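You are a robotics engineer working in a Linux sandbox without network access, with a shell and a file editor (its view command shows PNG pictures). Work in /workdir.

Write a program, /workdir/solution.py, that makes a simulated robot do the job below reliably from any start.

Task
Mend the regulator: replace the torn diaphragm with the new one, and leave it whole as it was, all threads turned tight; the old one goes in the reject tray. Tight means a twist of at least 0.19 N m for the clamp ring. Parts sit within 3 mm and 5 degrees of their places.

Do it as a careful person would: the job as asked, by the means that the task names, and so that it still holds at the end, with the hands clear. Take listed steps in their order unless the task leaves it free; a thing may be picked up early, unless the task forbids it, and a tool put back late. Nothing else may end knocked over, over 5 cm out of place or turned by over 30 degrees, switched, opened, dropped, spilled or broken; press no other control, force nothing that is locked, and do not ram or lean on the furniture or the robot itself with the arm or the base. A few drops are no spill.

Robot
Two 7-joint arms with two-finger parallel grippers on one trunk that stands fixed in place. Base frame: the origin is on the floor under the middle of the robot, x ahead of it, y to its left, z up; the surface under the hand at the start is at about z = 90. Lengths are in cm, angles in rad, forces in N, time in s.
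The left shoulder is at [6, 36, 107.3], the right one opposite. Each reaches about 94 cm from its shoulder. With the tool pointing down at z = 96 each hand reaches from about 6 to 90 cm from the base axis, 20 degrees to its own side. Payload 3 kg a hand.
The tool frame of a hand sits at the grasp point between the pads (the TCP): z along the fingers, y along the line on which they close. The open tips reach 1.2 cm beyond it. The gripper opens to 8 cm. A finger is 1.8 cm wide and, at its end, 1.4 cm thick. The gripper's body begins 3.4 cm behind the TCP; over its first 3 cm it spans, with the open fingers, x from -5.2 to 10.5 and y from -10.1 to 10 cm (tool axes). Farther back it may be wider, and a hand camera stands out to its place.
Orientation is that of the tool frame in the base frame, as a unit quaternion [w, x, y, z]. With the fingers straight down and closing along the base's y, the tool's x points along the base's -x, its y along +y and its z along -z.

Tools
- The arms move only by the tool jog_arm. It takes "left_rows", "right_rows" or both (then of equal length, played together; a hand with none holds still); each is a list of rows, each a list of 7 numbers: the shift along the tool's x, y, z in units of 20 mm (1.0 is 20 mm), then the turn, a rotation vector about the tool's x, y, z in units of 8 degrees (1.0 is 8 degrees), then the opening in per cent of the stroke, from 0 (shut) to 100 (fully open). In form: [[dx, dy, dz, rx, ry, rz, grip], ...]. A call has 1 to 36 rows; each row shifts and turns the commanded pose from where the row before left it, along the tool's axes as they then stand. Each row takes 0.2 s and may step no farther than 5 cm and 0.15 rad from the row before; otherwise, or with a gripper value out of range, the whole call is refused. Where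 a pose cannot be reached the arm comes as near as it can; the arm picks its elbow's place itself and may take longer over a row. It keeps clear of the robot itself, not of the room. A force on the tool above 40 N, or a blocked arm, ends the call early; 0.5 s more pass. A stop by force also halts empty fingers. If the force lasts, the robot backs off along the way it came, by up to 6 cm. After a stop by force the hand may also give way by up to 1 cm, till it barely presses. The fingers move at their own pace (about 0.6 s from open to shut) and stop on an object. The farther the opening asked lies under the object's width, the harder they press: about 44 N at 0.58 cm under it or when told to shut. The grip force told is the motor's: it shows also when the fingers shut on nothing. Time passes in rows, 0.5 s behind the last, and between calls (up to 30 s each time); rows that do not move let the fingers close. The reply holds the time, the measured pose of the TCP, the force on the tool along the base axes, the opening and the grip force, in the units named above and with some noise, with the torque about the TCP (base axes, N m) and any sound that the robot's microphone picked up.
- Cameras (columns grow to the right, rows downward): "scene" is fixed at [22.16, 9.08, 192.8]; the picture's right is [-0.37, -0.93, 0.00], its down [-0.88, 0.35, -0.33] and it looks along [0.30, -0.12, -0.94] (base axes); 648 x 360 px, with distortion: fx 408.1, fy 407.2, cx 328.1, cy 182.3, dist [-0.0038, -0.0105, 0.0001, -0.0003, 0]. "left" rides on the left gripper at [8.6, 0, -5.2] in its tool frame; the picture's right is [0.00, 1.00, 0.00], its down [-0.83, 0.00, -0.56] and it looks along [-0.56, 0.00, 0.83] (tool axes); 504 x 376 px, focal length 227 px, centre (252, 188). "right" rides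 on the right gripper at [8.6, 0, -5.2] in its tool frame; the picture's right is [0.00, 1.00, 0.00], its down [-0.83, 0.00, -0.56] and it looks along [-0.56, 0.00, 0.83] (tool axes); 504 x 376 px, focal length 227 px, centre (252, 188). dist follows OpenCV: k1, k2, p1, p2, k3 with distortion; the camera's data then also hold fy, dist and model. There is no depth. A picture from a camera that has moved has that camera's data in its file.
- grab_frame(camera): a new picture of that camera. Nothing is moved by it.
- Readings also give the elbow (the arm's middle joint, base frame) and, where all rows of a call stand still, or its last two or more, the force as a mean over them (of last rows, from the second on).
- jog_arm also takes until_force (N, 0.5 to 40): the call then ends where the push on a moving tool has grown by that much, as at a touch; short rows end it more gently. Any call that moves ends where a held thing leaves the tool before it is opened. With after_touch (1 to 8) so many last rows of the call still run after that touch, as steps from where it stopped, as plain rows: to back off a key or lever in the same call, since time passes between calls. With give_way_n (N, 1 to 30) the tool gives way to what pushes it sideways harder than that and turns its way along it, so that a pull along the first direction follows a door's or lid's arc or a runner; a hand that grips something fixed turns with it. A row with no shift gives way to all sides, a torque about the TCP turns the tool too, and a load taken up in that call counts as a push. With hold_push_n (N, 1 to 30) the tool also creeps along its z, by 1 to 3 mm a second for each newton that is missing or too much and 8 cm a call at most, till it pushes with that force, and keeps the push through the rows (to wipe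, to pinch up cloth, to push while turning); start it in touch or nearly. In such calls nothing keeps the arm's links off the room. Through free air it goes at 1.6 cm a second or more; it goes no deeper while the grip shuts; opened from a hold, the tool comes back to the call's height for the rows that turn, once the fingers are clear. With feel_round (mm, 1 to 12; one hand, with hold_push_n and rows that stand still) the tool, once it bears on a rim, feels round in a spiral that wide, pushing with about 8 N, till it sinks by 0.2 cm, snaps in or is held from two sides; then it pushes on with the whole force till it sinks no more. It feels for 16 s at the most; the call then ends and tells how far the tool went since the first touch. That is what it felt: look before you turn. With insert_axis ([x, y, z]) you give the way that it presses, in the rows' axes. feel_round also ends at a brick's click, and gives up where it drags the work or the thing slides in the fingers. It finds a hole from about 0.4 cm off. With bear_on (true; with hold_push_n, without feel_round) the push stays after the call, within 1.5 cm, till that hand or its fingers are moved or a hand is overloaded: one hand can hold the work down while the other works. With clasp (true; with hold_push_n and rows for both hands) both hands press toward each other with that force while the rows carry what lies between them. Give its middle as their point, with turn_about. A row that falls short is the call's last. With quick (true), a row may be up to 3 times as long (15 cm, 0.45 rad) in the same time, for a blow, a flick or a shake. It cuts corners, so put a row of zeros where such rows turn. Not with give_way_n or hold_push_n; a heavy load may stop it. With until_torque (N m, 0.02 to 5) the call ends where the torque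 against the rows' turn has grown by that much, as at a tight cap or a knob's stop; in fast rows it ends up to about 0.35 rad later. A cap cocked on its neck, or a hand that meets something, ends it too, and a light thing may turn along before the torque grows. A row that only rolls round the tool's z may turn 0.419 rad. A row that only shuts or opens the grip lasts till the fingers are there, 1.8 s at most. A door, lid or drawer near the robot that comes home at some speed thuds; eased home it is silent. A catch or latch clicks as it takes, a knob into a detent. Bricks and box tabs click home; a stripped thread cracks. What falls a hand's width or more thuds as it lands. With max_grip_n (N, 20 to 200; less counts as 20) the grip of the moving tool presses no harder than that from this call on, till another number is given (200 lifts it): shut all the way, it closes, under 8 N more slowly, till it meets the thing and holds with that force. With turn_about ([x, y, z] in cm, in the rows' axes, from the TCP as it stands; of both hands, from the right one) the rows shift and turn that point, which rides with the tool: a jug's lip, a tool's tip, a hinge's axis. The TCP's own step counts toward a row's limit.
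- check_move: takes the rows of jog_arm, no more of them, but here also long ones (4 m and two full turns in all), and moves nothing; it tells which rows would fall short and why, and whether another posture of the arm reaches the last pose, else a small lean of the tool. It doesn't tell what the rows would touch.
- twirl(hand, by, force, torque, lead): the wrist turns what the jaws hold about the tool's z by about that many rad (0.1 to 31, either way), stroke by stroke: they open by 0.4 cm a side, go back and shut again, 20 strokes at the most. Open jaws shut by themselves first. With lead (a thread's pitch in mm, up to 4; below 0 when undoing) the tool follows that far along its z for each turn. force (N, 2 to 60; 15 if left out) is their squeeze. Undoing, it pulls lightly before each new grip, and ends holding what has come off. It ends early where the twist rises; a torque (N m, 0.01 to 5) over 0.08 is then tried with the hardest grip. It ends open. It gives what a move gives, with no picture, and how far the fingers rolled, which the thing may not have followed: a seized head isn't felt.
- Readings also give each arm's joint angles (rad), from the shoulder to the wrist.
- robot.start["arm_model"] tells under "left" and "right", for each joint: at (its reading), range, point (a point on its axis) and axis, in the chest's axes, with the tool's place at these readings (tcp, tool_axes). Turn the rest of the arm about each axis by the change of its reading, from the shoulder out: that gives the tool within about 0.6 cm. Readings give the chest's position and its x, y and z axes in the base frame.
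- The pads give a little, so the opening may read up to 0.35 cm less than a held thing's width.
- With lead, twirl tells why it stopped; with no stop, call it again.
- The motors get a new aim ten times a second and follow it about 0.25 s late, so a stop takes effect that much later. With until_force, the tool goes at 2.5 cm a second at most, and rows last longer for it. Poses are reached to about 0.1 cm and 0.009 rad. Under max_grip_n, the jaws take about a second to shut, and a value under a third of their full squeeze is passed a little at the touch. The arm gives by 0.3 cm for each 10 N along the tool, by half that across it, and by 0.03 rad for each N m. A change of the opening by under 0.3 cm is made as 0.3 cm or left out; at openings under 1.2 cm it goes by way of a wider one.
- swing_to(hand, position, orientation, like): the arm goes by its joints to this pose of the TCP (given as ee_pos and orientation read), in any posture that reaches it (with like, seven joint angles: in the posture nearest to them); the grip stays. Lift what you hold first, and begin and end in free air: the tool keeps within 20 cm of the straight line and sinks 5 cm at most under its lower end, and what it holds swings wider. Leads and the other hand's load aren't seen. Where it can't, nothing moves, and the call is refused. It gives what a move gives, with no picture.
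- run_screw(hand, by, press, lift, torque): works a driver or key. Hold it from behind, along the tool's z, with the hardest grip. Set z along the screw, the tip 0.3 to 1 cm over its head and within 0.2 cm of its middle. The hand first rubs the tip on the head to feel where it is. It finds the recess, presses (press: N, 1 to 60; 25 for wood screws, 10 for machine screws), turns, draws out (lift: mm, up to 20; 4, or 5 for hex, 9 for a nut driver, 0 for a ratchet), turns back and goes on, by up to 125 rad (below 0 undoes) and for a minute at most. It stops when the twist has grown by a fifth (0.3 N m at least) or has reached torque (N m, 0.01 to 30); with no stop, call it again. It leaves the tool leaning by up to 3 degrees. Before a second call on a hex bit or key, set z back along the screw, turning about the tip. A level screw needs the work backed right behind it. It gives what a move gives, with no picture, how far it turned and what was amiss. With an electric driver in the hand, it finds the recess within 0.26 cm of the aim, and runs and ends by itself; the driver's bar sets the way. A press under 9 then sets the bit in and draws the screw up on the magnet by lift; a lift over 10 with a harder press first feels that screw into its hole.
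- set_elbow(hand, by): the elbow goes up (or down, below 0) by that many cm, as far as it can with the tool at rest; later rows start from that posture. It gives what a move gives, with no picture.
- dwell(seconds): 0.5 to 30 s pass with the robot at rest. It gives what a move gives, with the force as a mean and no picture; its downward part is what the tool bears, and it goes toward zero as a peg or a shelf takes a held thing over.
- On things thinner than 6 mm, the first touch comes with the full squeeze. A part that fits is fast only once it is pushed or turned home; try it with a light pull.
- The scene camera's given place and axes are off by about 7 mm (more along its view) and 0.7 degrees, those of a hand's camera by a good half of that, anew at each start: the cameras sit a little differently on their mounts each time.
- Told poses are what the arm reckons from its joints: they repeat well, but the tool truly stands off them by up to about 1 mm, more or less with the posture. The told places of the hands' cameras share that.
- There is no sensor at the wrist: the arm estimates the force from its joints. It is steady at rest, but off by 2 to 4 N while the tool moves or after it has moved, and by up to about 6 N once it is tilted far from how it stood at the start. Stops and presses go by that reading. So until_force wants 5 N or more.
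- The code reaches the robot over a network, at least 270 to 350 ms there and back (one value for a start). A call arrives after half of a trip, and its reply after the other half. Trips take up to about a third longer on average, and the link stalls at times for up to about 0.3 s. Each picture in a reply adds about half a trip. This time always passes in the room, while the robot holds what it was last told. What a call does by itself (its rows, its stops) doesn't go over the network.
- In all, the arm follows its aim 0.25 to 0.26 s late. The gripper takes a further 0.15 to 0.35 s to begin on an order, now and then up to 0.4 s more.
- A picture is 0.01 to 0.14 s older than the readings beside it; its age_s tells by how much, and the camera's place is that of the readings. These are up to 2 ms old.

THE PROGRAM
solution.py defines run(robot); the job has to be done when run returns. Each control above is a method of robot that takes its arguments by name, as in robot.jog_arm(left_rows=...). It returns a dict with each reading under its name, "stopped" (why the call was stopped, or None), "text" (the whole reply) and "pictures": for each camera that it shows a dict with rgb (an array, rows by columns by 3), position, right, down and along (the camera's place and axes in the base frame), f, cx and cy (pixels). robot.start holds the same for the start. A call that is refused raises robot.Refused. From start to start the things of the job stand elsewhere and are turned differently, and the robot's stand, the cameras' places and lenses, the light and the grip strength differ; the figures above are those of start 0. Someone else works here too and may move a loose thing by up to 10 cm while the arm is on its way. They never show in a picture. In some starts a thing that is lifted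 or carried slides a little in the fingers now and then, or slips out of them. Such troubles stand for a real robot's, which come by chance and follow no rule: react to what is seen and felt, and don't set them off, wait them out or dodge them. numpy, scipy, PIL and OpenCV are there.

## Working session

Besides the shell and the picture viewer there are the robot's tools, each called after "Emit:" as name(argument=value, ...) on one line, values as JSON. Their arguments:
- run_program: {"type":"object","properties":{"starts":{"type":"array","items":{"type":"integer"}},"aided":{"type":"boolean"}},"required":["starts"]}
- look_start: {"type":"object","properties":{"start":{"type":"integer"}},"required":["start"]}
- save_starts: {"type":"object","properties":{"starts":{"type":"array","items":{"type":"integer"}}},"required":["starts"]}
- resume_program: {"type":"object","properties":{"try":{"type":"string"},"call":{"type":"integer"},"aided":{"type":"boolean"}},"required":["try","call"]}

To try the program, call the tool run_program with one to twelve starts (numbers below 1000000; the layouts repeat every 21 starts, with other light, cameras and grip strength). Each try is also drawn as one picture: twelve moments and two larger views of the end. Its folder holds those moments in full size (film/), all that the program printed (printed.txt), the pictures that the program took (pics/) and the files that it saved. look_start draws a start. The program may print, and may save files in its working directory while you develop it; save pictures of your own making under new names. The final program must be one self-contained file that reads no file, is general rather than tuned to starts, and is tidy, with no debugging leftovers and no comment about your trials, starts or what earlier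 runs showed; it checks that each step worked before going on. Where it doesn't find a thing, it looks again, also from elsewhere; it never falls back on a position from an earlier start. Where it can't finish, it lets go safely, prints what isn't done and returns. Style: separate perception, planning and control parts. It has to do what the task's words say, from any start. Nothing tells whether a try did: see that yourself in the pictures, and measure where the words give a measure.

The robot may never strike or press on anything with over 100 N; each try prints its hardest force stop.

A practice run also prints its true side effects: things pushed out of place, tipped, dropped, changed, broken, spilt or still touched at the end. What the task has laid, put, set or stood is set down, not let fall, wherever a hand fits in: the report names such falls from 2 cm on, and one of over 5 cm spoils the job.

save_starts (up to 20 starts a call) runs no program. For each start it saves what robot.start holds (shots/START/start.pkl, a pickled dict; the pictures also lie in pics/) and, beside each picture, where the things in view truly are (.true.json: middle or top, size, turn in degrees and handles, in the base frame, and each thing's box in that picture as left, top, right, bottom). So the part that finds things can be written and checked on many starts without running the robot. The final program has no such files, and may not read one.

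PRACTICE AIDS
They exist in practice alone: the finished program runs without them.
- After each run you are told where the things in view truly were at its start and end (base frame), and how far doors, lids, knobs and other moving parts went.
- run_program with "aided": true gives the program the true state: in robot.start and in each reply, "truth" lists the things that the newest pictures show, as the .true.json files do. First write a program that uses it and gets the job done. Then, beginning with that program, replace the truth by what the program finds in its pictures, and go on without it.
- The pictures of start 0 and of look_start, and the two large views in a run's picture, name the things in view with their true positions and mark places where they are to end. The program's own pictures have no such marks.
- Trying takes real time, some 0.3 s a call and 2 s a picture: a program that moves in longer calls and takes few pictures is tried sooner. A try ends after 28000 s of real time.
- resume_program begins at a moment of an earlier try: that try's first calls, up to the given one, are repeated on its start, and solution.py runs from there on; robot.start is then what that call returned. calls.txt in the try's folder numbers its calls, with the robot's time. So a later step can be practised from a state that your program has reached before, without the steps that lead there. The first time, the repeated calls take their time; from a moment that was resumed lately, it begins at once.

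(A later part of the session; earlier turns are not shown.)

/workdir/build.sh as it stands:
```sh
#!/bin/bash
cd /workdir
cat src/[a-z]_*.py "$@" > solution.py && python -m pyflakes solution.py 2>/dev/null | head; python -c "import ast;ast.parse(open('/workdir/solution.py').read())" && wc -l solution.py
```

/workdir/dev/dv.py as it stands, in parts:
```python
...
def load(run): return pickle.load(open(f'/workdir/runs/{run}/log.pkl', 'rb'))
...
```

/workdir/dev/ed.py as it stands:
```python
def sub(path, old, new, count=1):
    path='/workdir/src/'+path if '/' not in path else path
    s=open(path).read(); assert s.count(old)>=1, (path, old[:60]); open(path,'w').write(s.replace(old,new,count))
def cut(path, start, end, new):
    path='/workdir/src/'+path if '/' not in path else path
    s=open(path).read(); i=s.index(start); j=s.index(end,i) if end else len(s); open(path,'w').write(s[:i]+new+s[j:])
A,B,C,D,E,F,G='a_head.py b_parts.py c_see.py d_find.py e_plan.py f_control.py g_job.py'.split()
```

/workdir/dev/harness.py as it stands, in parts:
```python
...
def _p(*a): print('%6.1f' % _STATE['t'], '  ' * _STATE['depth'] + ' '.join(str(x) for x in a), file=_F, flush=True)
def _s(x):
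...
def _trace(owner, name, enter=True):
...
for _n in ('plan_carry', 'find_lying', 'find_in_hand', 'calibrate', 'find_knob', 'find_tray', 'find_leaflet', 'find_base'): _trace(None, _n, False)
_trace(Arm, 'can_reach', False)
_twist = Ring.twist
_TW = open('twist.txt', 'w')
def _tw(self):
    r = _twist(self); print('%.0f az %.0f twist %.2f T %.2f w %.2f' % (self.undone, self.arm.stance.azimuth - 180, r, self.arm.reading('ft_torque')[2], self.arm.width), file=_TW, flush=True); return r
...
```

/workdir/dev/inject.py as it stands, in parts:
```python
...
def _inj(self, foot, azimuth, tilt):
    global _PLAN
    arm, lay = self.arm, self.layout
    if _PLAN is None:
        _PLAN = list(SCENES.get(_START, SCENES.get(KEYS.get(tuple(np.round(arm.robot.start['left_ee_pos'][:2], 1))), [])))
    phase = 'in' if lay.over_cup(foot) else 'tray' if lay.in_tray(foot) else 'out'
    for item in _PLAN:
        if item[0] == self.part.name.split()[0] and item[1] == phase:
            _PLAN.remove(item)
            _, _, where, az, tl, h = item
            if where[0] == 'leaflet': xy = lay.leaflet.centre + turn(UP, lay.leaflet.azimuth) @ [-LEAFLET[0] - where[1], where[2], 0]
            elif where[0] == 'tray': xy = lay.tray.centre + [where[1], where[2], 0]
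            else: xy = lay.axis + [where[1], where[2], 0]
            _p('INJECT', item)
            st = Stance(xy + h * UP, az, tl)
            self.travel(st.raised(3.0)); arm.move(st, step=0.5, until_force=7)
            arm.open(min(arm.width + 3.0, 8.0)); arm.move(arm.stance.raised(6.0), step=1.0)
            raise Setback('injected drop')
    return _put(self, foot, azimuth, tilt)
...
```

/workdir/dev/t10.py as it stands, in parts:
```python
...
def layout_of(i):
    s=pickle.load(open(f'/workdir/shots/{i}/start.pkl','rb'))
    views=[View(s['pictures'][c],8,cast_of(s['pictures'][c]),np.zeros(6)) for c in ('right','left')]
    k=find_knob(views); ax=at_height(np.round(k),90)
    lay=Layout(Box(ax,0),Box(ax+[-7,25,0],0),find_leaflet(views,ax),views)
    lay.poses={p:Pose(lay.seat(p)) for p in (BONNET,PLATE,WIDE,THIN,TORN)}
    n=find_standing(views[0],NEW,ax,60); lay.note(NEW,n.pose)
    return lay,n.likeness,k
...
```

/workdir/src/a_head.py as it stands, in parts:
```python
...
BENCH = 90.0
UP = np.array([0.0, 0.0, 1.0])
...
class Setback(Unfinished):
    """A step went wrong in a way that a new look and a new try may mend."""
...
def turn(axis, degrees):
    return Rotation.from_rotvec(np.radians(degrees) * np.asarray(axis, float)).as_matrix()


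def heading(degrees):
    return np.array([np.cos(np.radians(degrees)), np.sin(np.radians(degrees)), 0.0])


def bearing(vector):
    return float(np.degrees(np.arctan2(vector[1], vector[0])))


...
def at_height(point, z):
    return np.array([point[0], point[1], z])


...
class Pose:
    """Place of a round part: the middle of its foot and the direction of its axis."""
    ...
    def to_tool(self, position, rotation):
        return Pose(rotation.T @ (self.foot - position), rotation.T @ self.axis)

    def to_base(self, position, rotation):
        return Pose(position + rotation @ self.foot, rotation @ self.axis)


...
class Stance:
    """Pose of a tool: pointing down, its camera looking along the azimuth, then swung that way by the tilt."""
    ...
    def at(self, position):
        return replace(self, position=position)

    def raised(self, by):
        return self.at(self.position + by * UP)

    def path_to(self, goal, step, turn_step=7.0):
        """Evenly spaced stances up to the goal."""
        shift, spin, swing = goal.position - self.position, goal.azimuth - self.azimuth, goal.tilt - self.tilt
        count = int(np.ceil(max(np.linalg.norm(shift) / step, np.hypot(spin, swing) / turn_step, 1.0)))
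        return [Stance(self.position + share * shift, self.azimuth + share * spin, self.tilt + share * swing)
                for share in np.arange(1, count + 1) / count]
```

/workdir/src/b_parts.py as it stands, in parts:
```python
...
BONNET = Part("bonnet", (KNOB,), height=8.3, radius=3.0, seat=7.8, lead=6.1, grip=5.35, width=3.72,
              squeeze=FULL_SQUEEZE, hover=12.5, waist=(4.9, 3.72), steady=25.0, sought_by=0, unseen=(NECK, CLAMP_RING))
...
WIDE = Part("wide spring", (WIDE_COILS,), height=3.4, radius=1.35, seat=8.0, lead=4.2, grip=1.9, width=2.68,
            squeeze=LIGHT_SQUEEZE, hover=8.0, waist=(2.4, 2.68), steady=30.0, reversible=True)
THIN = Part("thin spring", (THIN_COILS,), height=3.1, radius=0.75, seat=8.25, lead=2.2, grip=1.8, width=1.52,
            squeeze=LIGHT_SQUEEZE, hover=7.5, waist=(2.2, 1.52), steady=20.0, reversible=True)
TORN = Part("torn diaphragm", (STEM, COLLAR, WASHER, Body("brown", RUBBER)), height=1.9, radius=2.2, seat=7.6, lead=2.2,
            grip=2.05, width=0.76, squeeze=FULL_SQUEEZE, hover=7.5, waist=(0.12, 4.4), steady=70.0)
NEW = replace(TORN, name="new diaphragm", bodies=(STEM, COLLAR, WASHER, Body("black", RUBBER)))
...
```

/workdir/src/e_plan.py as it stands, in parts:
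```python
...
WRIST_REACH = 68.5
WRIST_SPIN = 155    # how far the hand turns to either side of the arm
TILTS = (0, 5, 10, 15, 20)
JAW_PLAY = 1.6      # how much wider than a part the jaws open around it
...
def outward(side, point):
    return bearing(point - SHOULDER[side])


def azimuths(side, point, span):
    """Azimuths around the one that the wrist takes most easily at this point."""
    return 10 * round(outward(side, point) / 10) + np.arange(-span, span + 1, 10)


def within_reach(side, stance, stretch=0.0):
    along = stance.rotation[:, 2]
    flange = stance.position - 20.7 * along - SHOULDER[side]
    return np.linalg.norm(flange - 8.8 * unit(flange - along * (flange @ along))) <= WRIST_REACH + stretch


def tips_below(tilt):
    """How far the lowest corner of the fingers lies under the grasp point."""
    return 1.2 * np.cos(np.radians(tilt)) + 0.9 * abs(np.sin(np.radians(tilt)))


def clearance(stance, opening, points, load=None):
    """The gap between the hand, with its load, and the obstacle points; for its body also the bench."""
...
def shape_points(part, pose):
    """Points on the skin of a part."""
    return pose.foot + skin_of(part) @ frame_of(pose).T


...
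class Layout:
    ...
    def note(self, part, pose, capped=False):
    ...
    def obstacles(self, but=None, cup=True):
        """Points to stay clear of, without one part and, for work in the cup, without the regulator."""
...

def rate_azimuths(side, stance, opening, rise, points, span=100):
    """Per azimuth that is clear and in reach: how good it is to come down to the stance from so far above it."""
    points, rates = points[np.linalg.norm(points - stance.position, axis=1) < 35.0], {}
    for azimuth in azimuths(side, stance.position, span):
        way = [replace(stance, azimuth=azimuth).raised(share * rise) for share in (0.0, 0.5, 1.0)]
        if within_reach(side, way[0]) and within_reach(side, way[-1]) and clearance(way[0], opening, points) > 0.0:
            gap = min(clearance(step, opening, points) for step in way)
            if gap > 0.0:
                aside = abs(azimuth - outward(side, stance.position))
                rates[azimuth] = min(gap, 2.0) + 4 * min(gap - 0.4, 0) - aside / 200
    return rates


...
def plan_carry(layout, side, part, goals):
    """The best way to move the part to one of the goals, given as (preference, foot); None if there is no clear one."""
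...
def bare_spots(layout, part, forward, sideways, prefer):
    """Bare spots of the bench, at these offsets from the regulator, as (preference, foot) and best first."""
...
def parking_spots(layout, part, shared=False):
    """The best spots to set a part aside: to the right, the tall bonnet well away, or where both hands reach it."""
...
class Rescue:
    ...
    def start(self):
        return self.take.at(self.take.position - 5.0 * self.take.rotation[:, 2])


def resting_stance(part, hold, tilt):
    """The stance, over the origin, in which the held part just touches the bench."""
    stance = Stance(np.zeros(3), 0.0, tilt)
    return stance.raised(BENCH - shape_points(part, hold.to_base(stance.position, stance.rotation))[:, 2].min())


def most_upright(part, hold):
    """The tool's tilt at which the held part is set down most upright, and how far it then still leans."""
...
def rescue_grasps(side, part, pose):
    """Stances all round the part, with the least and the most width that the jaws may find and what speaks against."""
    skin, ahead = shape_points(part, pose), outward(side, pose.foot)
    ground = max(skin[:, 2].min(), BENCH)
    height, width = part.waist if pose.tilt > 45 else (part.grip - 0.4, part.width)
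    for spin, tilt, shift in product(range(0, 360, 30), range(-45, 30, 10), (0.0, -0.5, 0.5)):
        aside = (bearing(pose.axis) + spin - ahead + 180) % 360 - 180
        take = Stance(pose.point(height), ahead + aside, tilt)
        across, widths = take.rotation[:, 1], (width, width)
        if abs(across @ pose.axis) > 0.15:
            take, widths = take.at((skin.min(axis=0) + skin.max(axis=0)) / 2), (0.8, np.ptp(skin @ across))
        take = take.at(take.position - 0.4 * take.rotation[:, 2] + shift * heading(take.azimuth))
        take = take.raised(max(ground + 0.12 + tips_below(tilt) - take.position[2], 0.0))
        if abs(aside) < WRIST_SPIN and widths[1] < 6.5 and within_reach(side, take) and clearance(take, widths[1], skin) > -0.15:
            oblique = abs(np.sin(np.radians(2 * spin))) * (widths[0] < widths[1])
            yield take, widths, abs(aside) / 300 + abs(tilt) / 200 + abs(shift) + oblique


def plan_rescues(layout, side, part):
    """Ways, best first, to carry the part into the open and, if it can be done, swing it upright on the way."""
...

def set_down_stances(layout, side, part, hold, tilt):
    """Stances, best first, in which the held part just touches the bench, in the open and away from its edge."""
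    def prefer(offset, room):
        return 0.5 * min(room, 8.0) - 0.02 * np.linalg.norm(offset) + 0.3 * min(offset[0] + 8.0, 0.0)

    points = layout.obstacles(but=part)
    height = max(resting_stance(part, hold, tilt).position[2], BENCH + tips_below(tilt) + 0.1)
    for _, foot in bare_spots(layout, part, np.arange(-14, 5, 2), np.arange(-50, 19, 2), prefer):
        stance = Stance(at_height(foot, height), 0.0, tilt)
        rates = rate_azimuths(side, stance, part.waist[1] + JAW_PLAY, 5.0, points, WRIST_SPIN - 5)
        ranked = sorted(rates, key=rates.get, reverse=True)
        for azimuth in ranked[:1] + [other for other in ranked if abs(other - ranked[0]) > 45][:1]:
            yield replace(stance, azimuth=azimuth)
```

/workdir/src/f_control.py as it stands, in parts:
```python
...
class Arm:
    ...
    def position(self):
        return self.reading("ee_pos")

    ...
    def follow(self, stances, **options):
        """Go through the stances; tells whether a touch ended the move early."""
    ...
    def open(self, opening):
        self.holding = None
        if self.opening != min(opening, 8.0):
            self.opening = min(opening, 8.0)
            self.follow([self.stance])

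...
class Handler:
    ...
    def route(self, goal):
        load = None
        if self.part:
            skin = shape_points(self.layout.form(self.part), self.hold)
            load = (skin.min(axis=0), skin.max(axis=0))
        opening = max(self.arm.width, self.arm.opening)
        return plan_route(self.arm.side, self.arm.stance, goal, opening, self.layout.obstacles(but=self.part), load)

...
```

```bash
cd /workdir/dev && cat > t14.py <<'EOF'
from t10 import *
print(np.round(pickle.load(open('/workdir/shots/0/start.pkl','rb'))['arm_model']['right']['range'],2).tolist())
lay,lk,k=layout_of(10)
for part in (BONNET,WIDE,THIN,TORN):
    p=plan_carry(lay,'right',part,parking_spots(lay,part,part is TORN)); lay.note(part,Pose(p.foot),True)
print({p.name:(q.foot-lay.axis)[:2].round().tolist() for p,q in lay.poses.items()}, lay.leaflet.centre-lay.axis)
part=THIN; lay.poses[part]=Pose(lay.axis+[-8,-32,.75],heading(40))
print([(f-lay.axis)[:2].astype(int).tolist() for _,f in bare_spots(lay,part,np.arange(-14,5,2),np.arange(-50,19,2),lambda o,r:r)])
for tilt in (-45,-35,-25,5,15,25):
    take=[t for t,w,c in rescue_grasps('right',part,lay.poses[part]) if t.tilt==tilt and w[0]==w[1]]
    for t in take[::3]:
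        hold=lay.poses[part].to_tool(t.position,t.rotation); pt,lean=most_upright(part,hold)
        print(tilt,round(t.azimuth),hold.foot,pt,round(lean),len(list(set_down_stances(lay,'right',part,hold,pt))),round(clearance(t,3.1,lay.obstacles(but=part)),2))
EOF
python t14.py
```

```text
[[-2.86, 2.86], [-1.73, 1.73], [-2.86, 2.86], [0.1, 3.04], [-2.86, 2.86], [-0.58, 3.12], [-3.65, 2.08]]
{'bonnet': [-1.0, -36.0], 'spring plate': [-7.0, -24.0], 'wide spring': [-7.0, -24.0], 'thin spring': [3.0, -22.0], 'torn diaphragm': [-9.0, 12.0], 'new diaphragm': [-3.0, -15.0]} [ 23.5 -19.5   0. ]
[[-14, -50], [-10, -50], [-14, -46], [4, -50], [-6, -50], [-14, -42], [-2, -50], [-10, -46], [-14, -38], [-14, -34], [4, -24], [-14, -12], [-14, -16], [-14, 0], [-14, -8], [-14, -4], [4, -46], [-6, -46], [-10, -42], [-14, -30], [-14, 4], [-2, -46], [-10, -32], [-14, -20], [4, 14], [4, -20], [4, -28], [-10, -38], [-14, -26], [0, -26], [0, -22], [4, 18], [-10, -12], [-10, -18], [4, -16], [-6, -42], [4, -42], [-6, -30], [-10, 0], [-10, -8], [4, -12], [-2, 12], [-10, -4], [-10, 4], [-14, 8], [-10, -28], [4, -32]]
-45 40 [ 1.15 -0.    2.36] 32 13 73 -2.09
-45 -140 [-1.96 -0.   -0.75] -46 89 65 -1.25
-35 40 [ 1.49 -0.    2.11] 32 23 73 -2.97
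-35 -140 [-2.11  0.   -0.42] -50 75 66 -2.0
-25 40 [ 1.79 -0.    1.76] 32 33 73 -3.46
-25 -140 [-2.2 -0.  -0.1] -52 63 66 -3.0
5 40 [ 2.21 -0.    0.46] 28 67 73 -3.53
5 -140 [-2.17  0.    0.84] -54 31 65 -3.61
15 40 [ 2.22 -0.    0.2 ] 26 79 70 -3.32
15 -140 [-2.03  0.    1.34] -56 19 65 -3.57
25 40 [ 2.2  0.  -0.1] 26 89 70 -3.0
25 -140 [-1.79  0.    1.76] -54 11 65 -3.46
```

```bash
cd /workdir/dev && python - <<'EOF'
from ed import *
sub(E,'WRIST_SPIN = 155    # how far the hand turns to either side of the arm\n','EASY_SPIN = (-100, 100)     # how far the hand turns to either side of the arm\nFULL_SPIN = (-110, 190)\n')
cut(E,'def azimuths(','def within_reach','')
sub(E,'points, span=100):','points, spin=EASY_SPIN):')
sub(E,'''    for azimuth in azimuths(side, stance.position, span):
''','''    ahead = outward(side, stance.position)
    for azimuth in 10 * round(ahead / 10) + np.arange(spin[0], spin[1] + 1, 10):
''')
sub(E,'''                aside = abs(azimuth - outward(side, stance.position))
                rates[azimuth] = min(gap, 2.0) + 4 * min(gap - 0.4, 0) - aside / 200''','''                rates[azimuth] = min(gap, 2.0) + 4 * min(gap - 0.4, 0) - abs(azimuth - ahead) / 200''')
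sub(E,'aside = (bearing(pose.axis) + spin - ahead + 180) % 360 - 180','aside = (bearing(pose.axis) + spin - ahead - FULL_SPIN[0]) % 360 + FULL_SPIN[0]')
sub(E,'if abs(aside) < WRIST_SPIN and','if aside < FULL_SPIN[1] and')
cut(E,'def set_down_stances(',None,'''def set_down_stances(layout, side, part, hold, tilt):
    """Stances, best first, in which the held part just touches the bench in the open.

    A part that will still be lying goes near the front, pointing away, where the hand has room to right it.
    """
    carried = hold.to_base(np.zeros(3), Stance(np.zeros(3), 0.0, tilt).rotation)
    lying, period = carried.tilt > part.steady, 180 if part.reversible else 360

    def prefer(offset, room):
        return 0.5 * min(room, 8.0) - 0.02 * np.linalg.norm(offset) - 0.3 * abs(offset[0] + (12.0 if lying else 8.0))

    def suits(azimuth):
        return not lying or abs((azimuth + bearing(carried.axis) + period / 2) % period - period / 2) < 35

    points = layout.obstacles(but=part)
    height = max(resting_stance(part, hold, tilt).position[2], BENCH + tips_below(tilt) + 0.1)
    for _, foot in bare_spots(layout, part, np.arange(-14, 5, 2), np.arange(-50, 19, 2), prefer):
        stance = Stance(at_height(foot, height), 0.0, tilt)
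        rates = rate_azimuths(side, stance, part.waist[1] + JAW_PLAY, 5.0, points, FULL_SPIN)
        ranked = sorted(filter(suits, rates), key=rates.get, reverse=True)
        for azimuth in ranked[:1] + [other for other in ranked if abs(other - ranked[0]) > 45][:1]:
            yield replace(stance, azimuth=azimuth)
''')
EOF
time python t13.py
```

```text
('bonnet', 'R') 16
('bonnet', 'X') 2
('bonnet', 'mR') 1
('bonnet', 'r') 2
('new diaphragm', 'R') 5
('new diaphragm', 'X') 2
('new diaphragm', 'mR') 8
('new diaphragm', 'mmR') 2
('new diaphragm', 'mmm') 4
('spring plate', 'R') 15
('spring plate', 'X') 2
('spring plate', 'mR') 4
('thin spring', 'R') 29
('thin spring', 'X') 8
('thin spring', 'mR') 25
('thin spring', 'r') 1
('wide spring', 'R') 25
('wide spring', 'X') 5
('wide spring', 'mR') 12
max time 2.563985586166382 1.0292310260591053
[('wide', 'X', 4, [6, -13]), ('wide', 'X', 4, [3, 11]), ('spri', 'X', 4, [7, 9]), ('new ', 'mmm', 4, [0, -29]), ('new ', 'X', 5, [5, -32]), ('thin', 'X', 6, [8, -5]), ('wide', 'X', 6, [7, 4]), ('new ', 'mmm', 6, [-12, -12]), ('thin', 'X', 7, [8, 2]), ('thin', 'X', 8, [8, -20]), ('thin', 'X', 9, [6, -34]), ('wide', 'X', 9, [4, 11]), ('new ', 'X', 9, [8, 11]), ('new ', 'mmm', 12, [7, -29]), ('spri', 'X', 13, [8, -10]), ('thin', 'X', 15, [7, -34]), ('thin', 'X', 17, [8, 4]), ('bonn', 'X', 17, [-9, -5]), ('thin', 'X', 18, [5, 10]), ('wide', 'X', 19, [6, -33]), ('new ', 'mmm', 19, [-3, -13]), ('thin', 'X', 20, [8, -2]), ('bonn', 'X', 20, [-1, -13])]
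real	1m45.521s
user	3m7.606s
sys	0m0.200s
```

```bash
cd /workdir/dev && python - <<'EOF'
from ed import *
sub(E,'product(range(0, 360, 30), range(-45, 30, 10), (0.0, -0.5, 0.5))','product(range(0, 360, 15), range(-45, 30, 10), (0.0, -0.5, 0.5))')
EOF
cat > t14.py <<'EOF'
from t10 import *
lay,lk,k=layout_of(19)
for part in (BONNET,WIDE,THIN,TORN):
    p=plan_carry(lay,'right',part,parking_spots(lay,part,part is TORN)); lay.note(part,Pose(p.foot),True)
print({p.name:(q.foot-lay.axis)[:2].round().tolist() for p,q in lay.poses.items()})
part=NEW
for b in (0,25):
  ax=turn(heading(b+90),140)@UP; pose=Pose(lay.axis+[-12,-42,0],ax); pose.foot[2]+=90-shape_points(part,pose)[:,2].min(); lay.poses[part]=pose
  print(bearing(ax),pose.foot)
  for t,w,c in rescue_grasps('right',part,pose):
    if w[0]==w[1] and t.tilt in (25,15,-45):
        hold=pose.to_tool(t.position,t.rotation); pt,lean=most_upright(part,hold)
        print(t.tilt,round(t.azimuth),hold.foot,pt,round(lean),round(c,2),round(clearance(t,6,lay.obstacles(but=part)),2))
  for p in islice(plan_rescues(lay,'right',part),3): print(round(p.rate,2),p.take,p.put_tilt,p.widths)
EOF
python t14.py
```

```text
{'bonnet': [-3.0, -36.0], 'spring plate': [-9.0, -14.0], 'wide spring': [-9.0, -14.0], 'thin spring': [-7.0, -26.0], 'torn diaphragm': [-9.0, 12.0], 'new diaphragm': [0.0, -21.0]}
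-3.508354649267438e-15 [ 58.  -45.   91.7]
-45 0 [ 0.12 -0.    0.39] 30 65 0.26 -3.58
-45 0 [-0.23  0.    0.04] 26 69 0.76 -3.22
-45 0 [ 0.47 -0.    0.74] 32 63 0.76 -3.93
15 0 [0.05 0.   0.29] 28 127 0.11 2.75
15 0 [-0.43  0.    0.42] 28 127 0.61 2.75
15 0 [ 0.53 -0.    0.16] 28 127 0.61 2.69
25 0 [0.03 0.   0.28] 26 139 0.16 0.8
25 0 [-0.42  0.    0.5 ] 26 139 0.66 0.8
25 0 [ 0.48 -0.    0.07] 26 139 0.66 0.8
-45 180 [ 0.01 -0.    0.28] -48 137 0.86 0.62
-45 180 [-0.34  0.   -0.07] -48 137 1.36 0.62
-45 180 [ 0.36 -0.    0.63] -46 139 1.36 0.62
15 180 [-0.1   0.    0.33] -52 73 0.71 -0.36
15 180 [-0.58  0.    0.46] -56 69 1.21 -0.36
15 180 [ 0.38 -0.    0.2 ] -48 77 1.21 -0.36
25 180 [-0.11  0.    0.35] -52 63 0.76 -1.39
25 180 [-0.56  0.    0.56] -56 59 1.26 -1.84
25 180 [ 0.34 -0.    0.14] -48 67 1.26 -0.93
-3.26 Stance(position=array([ 58.11, -45.  ,  92.01]), azimuth=-3.552713678800501e-15, tilt=-5) -5 (4.4, 4.4)
-3.26 Stance(position=array([ 58.04, -45.  ,  92.01]), azimuth=-3.552713678800501e-15, tilt=5) 5 (4.4, 4.4)
-3.31 Stance(position=array([ 57.97, -45.  ,  91.99]), azimuth=-3.552713678800501e-15, tilt=15) 15 (4.4, 4.4)
24.99999999999999 [ 58.  -45.   91.7]
-45 25 [0.12 0.   0.39] 30 65 0.34 -2.38
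-45 25 [-0.23  0.    0.04] 26 69 0.84 -2.03
-45 25 [0.47 0.   0.74] 32 63 0.84 -2.73
15 25 [ 0.05 -0.    0.29] 28 127 0.19 2.75
15 25 [-0.43 -0.    0.42] 28 127 0.69 2.75
15 25 [0.53 0.   0.16] 28 127 0.69 2.75
25 25 [0.03 0.   0.28] 26 139 0.24 0.8
25 25 [-0.42  0.    0.5 ] 26 139 0.74 0.8
25 25 [0.48 0.   0.07] 26 139 0.74 0.8
-3.34 Stance(position=array([ 58.1 , -44.95,  92.01]), azimuth=24.999999999999982, tilt=-5) -5 (4.4, 4.4)
-3.34 Stance(position=array([ 58.04, -44.98,  92.01]), azimuth=24.999999999999982, tilt=5) 5 (4.4, 4.4)
-3.39 Stance(position=array([ 58.16, -44.92,  91.99]), azimuth=24.999999999999982, tilt=-15) -15 (4.4, 4.4)
```

```bash
cd /workdir/dev && python - <<'EOF'
from ed import *
sub(E,'(azimuth + bearing(carried.axis) + period / 2)','(azimuth + bearing(-carried.axis) + period / 2)')
sub(E,'goes near the front, pointing away, where','goes near the front, its top to the robot, where')
sub('/workdir/dev/inject.py',"""            _, _, where, az, tl, h = item
""","""            if item[2] == 'fly':
                _p('INJECT', item)
                st = Stance(foot, azimuth, tilt); st = st.at(foot - st.rotation @ self.hold.foot).raised((self.part.lead if phase == 'in' else 1.5) + 1)
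                cs = self.route(st); way = [s for a, b in zip([arm.stance] + cs, cs) for s in a.path_to(b, 2.0)]
                k = int(item[3] * len(way)); arm.follow(way[:k])
                arm.holding = None; arm.opening = min(arm.width + 3, 8.0); arm.follow(way[k:k + 4] + [way[min(k + 3, len(way) - 1)]])
                raise Setback('injected drop')
            _, _, where, az, tl, h = item
""")
sub('/workdir/dev/harness.py',"_trace(Arm, 'can_reach', False)","""_trace(Arm, 'can_reach', False)
_pr = plan_rescues
def plan_rescues(*a):
    for p in _pr(*a): _p('plan_rescues', _s(p)); yield p""")
EOF
cat > scenes.py <<'EOF'
KEYS = {}
SCENES = {
 50: [('thin', 'out', 'fly', 0.55), ('thin', 'in', 'fly', 0.6)],
 43: [('wide', 'out', ('axis', -8, -16), 60, -50, 5)],
 51: [('wide', 'in', 'fly', 0.55), ('torn', 'tray', 'fly', 0.4)],
 45: [('bonnet', 'out', ('axis', -4, -26), 70, -55, 8)],
 52: [('torn', 'out', 'fly', 0.7), ('new', 'in', 'fly', 0.6), ('wide', 'out', 'fly', 0.5)],
 53: [('thin', 'in', ('axis', 0.8, 0.5), 20, 0, 12.5), ('bonnet', 'in', 'fly', 0.3)],
 44: [('torn', 'out', ('axis', -6, -12), 30, -55, 9), ('thin', 'in', ('axis', -8, -14), -70, -50, 5)],
 49: [('new', 'in', ('axis', 0.9, 0.6), 20, 0, 11.5), ('thin', 'in', ('axis', -15, -30), 90, -50, 5)],
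 54: [('wide', 'in', ('axis', 0, 0.9), 20, 0, 14.2), ('bonnet', 'out', 'fly', 0.75)],
 55: [('thin', 'out', ('axis', -7, 22), 60, 20, 7)],
}
EOF
cd .. && ./build.sh dev/harness.py dev/inject.py && cd dev && python t10.py | cut -c1-150 | head -3
```

```text
1779 solution.py
0 [59. -2.] new [ -9. -15.] 0.58 b(-1,-36)t0 r3.8 w(1,-20)t0 r3.8 t(-7,-24)t0 r3.0 t(-9,12)t0 r3.2 N t0 r3.5 T t0 r3.0 W t0 r3.9 B t0 r3.8 T t0 r3.8 0
1 [60. -3.] new [-10. -16.] 0.68 b(-3,-36)t0 r3.8 w(-1,-20)t0 r3.7 t(-9,-44)t0 r3.0 t(-9,12)t0 r2.9 N t0 r3.8 T t0 r3.8 W t0 r3.9 B t0 r3.8 T t0 r3.8 
2 [60.  2.] new [  5. -14.] 0.78 b(-1,-36)t0 r3.8 w(-9,-14)t0 r4.0 t(-7,-22)t0 r3.3 t(-9,-30)t0 r3.6 N t20 r1.4 T t0 r3.4 W t0 r4.0 B t0 r3.8 T t5 r3.
```

Emit:
run_program(starts=[43,44,45,49,50,51,52,53,54,55], aided=true)

```text
start 43: the program ran to its end; ended at 1322 s after 678 calls; force stops 0; side effects: none; picture: runs/029_start43/film.png
truly, at the start (base frame, cm): new diaphragm middle [50.6, -19.1, 90.9], turned -43.0 degrees; regulator bonnet middle [60.0, -3.0, 102.0], turned -90.0 degrees; clamp ring middle [60.0, -3.0, 98.4], turned -90.0 degrees; reject tray top [53.0, 22.0, 90.4], turned -90.0 degrees; reject tray middle [53.0, 22.0, 91.5], turned -90.0 degrees; cylinder piston middle [71.0, 34.0, 91.5], turned -90.0 degrees; brass test block middle [70.0, 45.0, 91.8], turned -110.0 degrees; height gauge slider middle [95.1, 30.0, 112.7], slid to 0.0 (shut 0.0, open 12.9); leaflet middle [78.6, -14.7, 103.3], turned -103.0 degrees; aluminium test block middle [71.0, 53.0, 92.0], turned -78.0 degrees
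truly, at the end (base frame, cm): regulator bonnet middle [60.0, -3.0, 102.0], turned -90.0 degrees; clamp ring middle [60.0, -3.0, 98.4], turned 20.0 degrees; torn diaphragm middle [52.9, 21.9, 91.3], turned -150.0 degrees; reject tray top [53.0, 22.0, 90.4], turned -90.0 degrees; reject tray middle [53.0, 22.0, 91.5], turned -90.0 degrees; brass test block middle [70.0, 45.0, 91.8], turned -110.0 degrees; cylinder piston middle [71.0, 34.0, 91.5], turned -90.0 degrees
truly, parts that move: height gauge slider slides from 0 (shut) to 129 (open) mm: 0 at the start, 0 to 0 on the way, 0 at the end; nitrogen bottle valve wheel turns from 0 (shut) to 180 (open) degrees: 0 at the start, 0 to 0 on the way, 0 at the end; first cupboard right door turns from 0 (shut) to 100 (open) degrees: 0 at the start, 0 to 0 on the way, 0 at the end; first cupboard left door turns from 0 (shut) to 100 (open) degrees: 0 at the start, 0 to 0 on the way, 0 at the end
Trying again: injected drop.
The regulator is mended.

start 44: the program ran to its end; ended at 1130 s after 544 calls; force stops 0; side effects: none; picture: runs/029_start44/film.png
truly, at the start (base frame, cm): new diaphragm middle [64.4, -12.2, 90.9], turned 167.0 degrees; regulator bonnet middle [60.0, 2.0, 102.0], turned -90.0 degrees; clamp ring middle [60.0, 2.0, 98.4], turned -90.0 degrees; reject tray top [53.0, 27.0, 90.4], turned -90.0 degrees; reject tray middle [53.0, 27.0, 91.5], turned -90.0 degrees; leaflet middle [80.7, -23.3, 103.3], turned -91.0 degrees; nitrogen bottle valve wheel middle [100.0, -13.0, 130.4], turned to 0.0 degrees (shut 0.0, open 180.0); cylinder piston middle [71.0, 39.0, 91.5], turned -90.0 degrees
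truly, at the end (base frame, cm): new diaphragm middle [59.9, 2.0, 98.5], turned 156.0 degrees; thin spring middle [44.8, -27.7, 90.8], turned -167.0 degrees; wide spring middle [50.9, -12.0, 91.7], turned -90.0 degrees; spring plate middle [50.9, -12.1, 93.8], turned -89.0 degrees; regulator bonnet middle [59.1, -33.9, 94.1], turned -90.0 degrees; clamp ring middle [59.1, -33.9, 90.7], turned 22.0 degrees; torn diaphragm middle [53.1, -46.3, 90.9], turned 3.0 degrees; reject tray middle [53.0, 27.0, 91.5], turned -90.0 degrees; cylinder piston middle [71.0, 39.0, 91.5], turned -90.0 degrees
truly, parts that move: nitrogen bottle valve wheel turns from 0 (shut) to 180 (open) degrees: 0 at the start, 0 to 0 on the way, 0 at the end; first cupboard right door turns from 0 (shut) to 100 (open) degrees: 0 at the start, 0 to 0 on the way, 0 at the end
Trying again: injected drop.
Trying again: injected drop.
Trying again: the jaws missed the thin spring.
Trying again: the jaws missed the thin spring.
Trying again: the jaws missed the thin spring.
Trying again: the jaws missed the thin spring.
Trying again: the jaws missed the thin spring.
Trying again: the jaws missed the thin spring.
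Trying again: the jaws missed the thin spring.
Trying again: the jaws missed the thin spring.
Trying again: the jaws missed the thin spring.
Trying again: the jaws missed the thin spring.
Trying again: the jaws missed the thin spring.
Trying again: the jaws missed the thin spring.
Trying again: the jaws missed the thin spring.
Trying again: the jaws missed the thin spring.
Stopped: the thin spring would not go where it belongs. Not done: fitting the new diaphragm and the other parts; tightening the clamp ring; putting the torn diaphragm in the reject tray.

start 45: the program ran to its end; ended at 1033 s after 512 calls; force stops 0; side effects: none; picture: runs/029_start45/film.png
truly, at the start (base frame, cm): new diaphragm middle [67.2, -16.5, 90.9], turned -177.0 degrees; regulator bonnet middle [70.0, -3.0, 102.0], turned -90.0 degrees; clamp ring middle [70.0, -3.0, 98.4], turned -90.0 degrees; reject tray top [63.0, 22.0, 90.4], turned -90.0 degrees; reject tray middle [63.0, 22.0, 91.5], turned -90.0 degrees
truly, at the end (base frame, cm): regulator bonnet middle [70.0, -3.0, 102.0], turned 30.0 degrees; clamp ring middle [70.0, -3.0, 98.4], turned 144.0 degrees; torn diaphragm middle [62.8, 21.8, 91.3], turned -150.0 degrees; reject tray top [63.0, 22.0, 90.4], turned -90.0 degrees; reject tray middle [63.0, 22.0, 91.5], turned -90.0 degrees
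truly, parts that move: first cupboard left door turns from 0 (shut) to 100 (open) degrees: 0 at the start, 0 to 0 on the way, 0 at the end; height gauge slider slides from 0 (shut) to 129 (open) mm: 0 at the start, 0 to 0 on the way, 0 at the end
Trying again: injected drop.
The regulator is mended.

start 49: the program ran to its end; ended at 1225 s after 601 calls; force stops 0; side effects: none; picture: runs/029_start49/film.png
truly, at the start (base frame, cm): new diaphragm middle [61.7, -10.0, 90.9], turned 24.0 degrees; regulator bonnet middle [65.0, 2.0, 102.0], turned -90.0 degrees; clamp ring middle [65.0, 2.0, 98.4], turned -90.0 degrees; reject tray top [58.0, 27.0, 90.4], turned -90.0 degrees; reject tray middle [58.0, 27.0, 91.5], turned -90.0 degrees
truly, at the end (base frame, cm): regulator bonnet middle [65.0, 2.0, 102.0], turned -81.0 degrees; clamp ring middle [65.0, 2.0, 98.4], turned 74.0 degrees; torn diaphragm middle [58.0, 26.9, 91.3], turned -128.0 degrees; reject tray top [58.0, 27.0, 90.4], turned -90.0 degrees; reject tray middle [58.0, 27.0, 91.5], turned -90.0 degrees
truly, parts that move: nitrogen bottle valve wheel turns from 0 (shut) to 180 (open) degrees: 0 at the start, 0 to 0 on the way, 0 at the end; first cupboard right door turns from 0 (shut) to 100 (open) degrees: 0 at the start, 0 to 0 on the way, 0 at the end; first cupboard left door turns from 0 (shut) to 100 (open) degrees: 0 at the start, 0 to 0 on the way, 0 at the end; height gauge slider slides from 0 (shut) to 129 (open) mm: 0 at the start, 0 to 0 on the way, 0 at the end
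Trying again: injected drop.
Trying again: injected drop.
The regulator is mended.

start 50: the program ran to its end; ended at 1177 s after 573 calls; force stops 0; side effects: none; picture: runs/029_start50/film.png
truly, at the start (base frame, cm): new diaphragm middle [64.7, -21.0, 90.9], turned 91.0 degrees; regulator bonnet middle [70.0, -3.0, 102.0], turned -90.0 degrees; clamp ring middle [70.0, -3.0, 98.4], turned -90.0 degrees; reject tray top [63.0, 22.0, 90.4], turned -90.0 degrees
truly, at the end (base frame, cm): regulator bonnet middle [70.0, -3.0, 102.0], turned -90.0 degrees; clamp ring middle [70.0, -3.0, 98.4], turned -51.0 degrees; torn diaphragm middle [62.9, 22.0, 91.3], turned -129.0 degrees; reject tray top [63.0, 22.0, 90.4], turned -90.0 degrees; reject tray middle [63.0, 22.0, 91.5], turned -90.0 degrees
truly, parts that move: first cupboard right door turns from 0 (shut) to 100 (open) degrees: 0 at the start, 0 to 0 on the way, 0 at the end; height gauge slider slides from 0 (shut) to 129 (open) mm: 0 at the start, 0 to 0 on the way, 0 at the end; first cupboard left door turns from 0 (shut) to 100 (open) degrees: 0 at the start, 0 to 0 on the way, 0 at the end
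Trying again: injected drop.
Trying again: injected drop.
The regulator is mended.

start 51: the program ran to its end; ended at 1370 s after 704 calls; force stops 0; side effects: none; picture: runs/029_start51/film.png
truly, at the start (base frame, cm): new diaphragm middle [74.9, -19.1, 90.9], turned 42.0 degrees; regulator bonnet middle [70.0, -3.0, 102.0], turned -90.0 degrees; clamp ring middle [70.0, -3.0, 98.4], turned -90.0 degrees; reject tray top [63.0, 22.0, 90.4], turned -90.0 degrees; reject tray middle [63.0, 22.0, 91.5], turned -90.0 degrees
truly, at the end (base frame, cm): regulator bonnet middle [70.0, -3.0, 102.0], turned -90.0 degrees; clamp ring middle [70.0, -3.0, 98.4], turned -49.0 degrees; torn diaphragm middle [63.0, 21.8, 91.3], turned -130.0 degrees; reject tray top [63.0, 22.0, 90.4], turned -90.0 degrees; reject tray middle [63.0, 22.0, 91.5], turned -90.0 degrees
truly, parts that move: nitrogen bottle valve wheel turns from 0 (shut) to 180 (open) degrees: 0 at the start, 0 to 0 on the way, 0 at the end; first cupboard right door turns from 0 (shut) to 100 (open) degrees: 0 at the start, 0 to 0 on the way, 0 at the end; first cupboard left door turns from 0 (shut) to 100 (open) degrees: 0 at the start, 0 to 0 on the way, 0 at the end; height gauge slider slides from 0 (shut) to 129 (open) mm: 0 at the start, 0 to 0 on the way, 0 at the end
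Trying again: the wide spring has shifted in the jaws.
Trying again: the part slipped out of the jaws.
Trying again: injected drop.
Trying again: the part slipped out of the jaws.
The regulator is mended.

start 52: the program ran to its end; ended at 1344 s after 690 calls; force stops 0; side effects: none; picture: runs/029_start52/film.png
truly, at the start (base frame, cm): new diaphragm middle [56.9, -18.8, 90.9], turned -120.0 degrees; regulator bonnet middle [60.0, -3.0, 102.0], turned -90.0 degrees; clamp ring middle [60.0, -3.0, 98.4], turned -90.0 degrees; reject tray top [53.0, 22.0, 90.4], turned -90.0 degrees; leaflet middle [82.2, -23.3, 103.3], turned -92.0 degrees; reject tray middle [53.0, 22.0, 91.5], turned -90.0 degrees
truly, at the end (base frame, cm): regulator bonnet middle [60.0, -3.0, 102.0], turned -90.0 degrees; clamp ring middle [60.0, -3.0, 98.4], turned -52.0 degrees; torn diaphragm middle [52.9, 21.8, 91.3], turned -133.0 degrees; reject tray top [53.0, 22.0, 90.4], turned -90.0 degrees; reject tray middle [53.0, 22.0, 91.5], turned -90.0 degrees; brass test block middle [70.0, 45.0, 91.8], turned -110.0 degrees; cylinder piston middle [71.0, 34.0, 91.5], turned -90.0 degrees
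truly, parts that move: nitrogen bottle valve wheel turns from 0 (shut) to 180 (open) degrees: 0 at the start, 0 to 0 on the way, 0 at the end; first cupboard right door turns from 0 (shut) to 100 (open) degrees: 0 at the start, 0 to 0 on the way, 0 at the end; first cupboard left door turns from 0 (shut) to 100 (open) degrees: 0 at the start, 0 to 0 on the way, 0 at the end
Trying again: injected drop.
Trying again: injected drop.
Trying again: injected drop.
Trying again: the new diaphragm has shifted in the jaws.
Trying again: the torn diaphragm has shifted in the jaws.
The regulator is mended.

start 53: the program ran to its end; ended at 1157 s after 583 calls; force stops 0; side effects: none; picture: runs/029_start53/film.png
truly, at the start (base frame, cm): new diaphragm middle [49.4, -30.9, 90.9], turned -24.0 degrees; regulator bonnet middle [60.0, -13.0, 102.0], turned -90.0 degrees; clamp ring middle [60.0, -13.0, 98.4], turned -90.0 degrees; reject tray top [53.0, 12.0, 90.4], turned -90.0 degrees; reject tray middle [53.0, 12.0, 91.5], turned -90.0 degrees; cylinder piston middle [71.0, 24.0, 91.5], turned -90.0 degrees; leaflet middle [82.5, -24.1, 103.3], turned -106.0 degrees; brass test block middle [70.0, 35.0, 91.8], turned -110.0 degrees; height gauge slider middle [95.1, 20.0, 112.7], slid to 0.0 (shut 0.0, open 12.9)
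truly, at the end (base frame, cm): regulator bonnet middle [60.0, -13.0, 102.0], turned -81.0 degrees; clamp ring middle [60.0, -13.0, 98.4], turned -64.0 degrees; torn diaphragm middle [52.8, 11.9, 91.3], turned -130.0 degrees; reject tray top [53.0, 12.0, 90.4], turned -90.0 degrees; brass test block middle [70.0, 35.0, 91.8], turned -110.0 degrees; aluminium test block middle [71.0, 43.0, 92.0], turned -78.0 degrees
truly, parts that move: height gauge slider slides from 0 (shut) to 129 (open) mm: 0 at the start, 0 to 0 on the way, 0 at the end; first cupboard right door turns from 0 (shut) to 100 (open) degrees: 0 at the start, 0 to 0 on the way, 0 at the end; first cupboard left door turns from 0 (shut) to 100 (open) degrees: 0 at the start, 0 to 0 on the way, 0 at the end
Trying again: injected drop.
Trying again: injected drop.
The regulator is mended.

start 54: the program ran to its end; ended at 2993 s after 1558 calls; force stops 0; side effects: none; picture: runs/029_start54/film.png
truly, at the start (base frame, cm): new diaphragm middle [59.1, -19.9, 90.9], turned 86.0 degrees; regulator bonnet middle [60.0, -3.0, 102.0], turned -90.0 degrees; clamp ring middle [60.0, -3.0, 98.4], turned -90.0 degrees; reject tray top [53.0, 22.0, 90.4], turned -90.0 degrees; reject tray middle [53.0, 22.0, 91.5], turned -90.0 degrees; height gauge slider middle [95.1, 30.0, 112.7], slid to 0.0 (shut 0.0, open 12.9); cylinder piston middle [71.0, 34.0, 91.5], turned -90.0 degrees; brass test block middle [70.0, 45.0, 91.8], turned -110.0 degrees
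truly, at the end (base frame, cm): regulator bonnet middle [60.0, -3.0, 102.0], turned -92.0 degrees; clamp ring middle [60.0, -3.0, 98.4], turned -50.0 degrees; torn diaphragm middle [52.8, 22.3, 91.3], turned -99.0 degrees; reject tray top [52.9, 22.4, 90.4], turned -89.0 degrees; reject tray middle [52.9, 22.4, 91.5], turned -89.0 degrees; brass test block middle [70.0, 45.0, 91.8], turned -110.0 degrees; cylinder piston middle [71.0, 34.0, 91.5], turned -90.0 degrees
truly, parts that move: height gauge slider slides from 0 (shut) to 129 (open) mm: 0 at the start, 0 to 0 on the way, 0 at the end; first cupboard right door turns from 0 (shut) to 100 (open) degrees: 0 at the start, 0 to 0 on the way, 0 at the end; coil tester armature slides from 0 (shut) to 10 (open) mm: -0 at the start, -0 to -0 on the way, -0 at the end; first cupboard left door turns from 0 (shut) to 100 (open) degrees: 0 at the start, 0 to 0 on the way, 0 at the end
Trying again: injected drop.
Trying again: injected drop.
The regulator is mended.

start 55: the program ran to its end; ended at 744 s after 429 calls; force stops 0; side effects: none; picture: runs/029_start55/film.png
truly, at the start (base frame, cm): new diaphragm middle [59.0, -17.6, 90.9], turned -38.0 degrees; regulator bonnet middle [70.0, -3.0, 102.0], turned -90.0 degrees; clamp ring middle [70.0, -3.0, 98.4], turned -90.0 degrees; reject tray top [63.0, 22.0, 90.4], turned -90.0 degrees
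truly, at the end (base frame, cm): new diaphragm middle [59.0, -17.6, 90.9], turned -38.0 degrees; thin spring middle [65.1, 22.6, 91.2], turned -31.0 degrees; wide spring middle [69.0, -23.0, 91.7], turned -110.0 degrees; spring plate middle [69.0, -23.0, 93.8], turned -110.0 degrees; regulator bonnet middle [69.0, -39.0, 94.1], turned -95.0 degrees; clamp ring middle [69.0, -39.0, 90.7], turned -51.0 degrees; torn diaphragm middle [70.0, -2.9, 98.5], turned -90.0 degrees; reject tray top [63.0, 22.0, 90.4], turned -90.0 degrees; reject tray middle [63.0, 22.0, 91.5], turned -90.0 degrees
truly, parts that move: first cupboard right door turns from 0 (shut) to 100 (open) degrees: 0 at the start, 0 to 0 on the way, 0 at the end; height gauge slider slides from 0 (shut) to 129 (open) mm: 0 at the start, 0 to 0 on the way, 0 at the end; coil tester armature slides from 0 (shut) to 10 (open) mm: -0 at the start, -0 to -0 on the way, -0 at the end; coil tester selector turns from 0 (shut) to 120 (open) degrees: -0 at the start, -0 to -0 on the way, -0 at the end
Trying again: injected drop.
Stopped: the thin spring is nowhere to be seen. Not done: taking the regulator apart; fitting the new diaphragm and the other parts; tightening the clamp ring; putting the torn diaphragm in the reject tray.
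```

```bash
cd /workdir; ls; cat build.sh; wc -l src/*; ls runs 2>/dev/null | tail -30; cat dev/tr.sh
```

```text
build.sh
dev
pics
runs
shots
solution.py
src
start0
#!/bin/bash
cd /workdir
cat src/[a-z]_*.py "$@" > solution.py && python -m pyflakes solution.py 2>/dev/null | head; python -c "import ast;ast.parse(open('/workdir/solution.py').read())" && wc -l solution.py
  103 src/a_head.py
   90 src/b_parts.py
  210 src/c_see.py
  235 src/d_find.py
  400 src/e_plan.py
  446 src/f_control.py
  190 src/g_job.py
 1674 total
025_start27
025_start28
025_start30
025_start31
025_start33
025_start35
025_start36
025_start40
026_start22
027_start42
028_start22
028_start28
028_start42
028_start43
028_start44
028_start45
028_start46
028_start47
028_start48
028_start49
029_start43
029_start44
029_start45
029_start49
029_start50
029_start51
029_start52
029_start53
029_start54
029_start55
#!/bin/bash
# tr.sh RUN_startS from_pattern nlines
sed "s/  */ /g" /workdir/runs/$1/trace.txt | sed -n "/${2:-INJECT}/,\$p" | grep -v " route ->\| look [0-9]\|can_reach -> True\|observe -> True\| shut \|search -> True\|find_lying -> None\|note  spring plate P.* None" | sed 's/  */ /g; s/stopped in row [0-9]* (\(left\|right\) hand): //; s/\[ /[/g; s/ \]/]/g; s/ spring//g; s/ diaphragm//g' | cut -c1-${4:-170} | head -${3:-40}
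```

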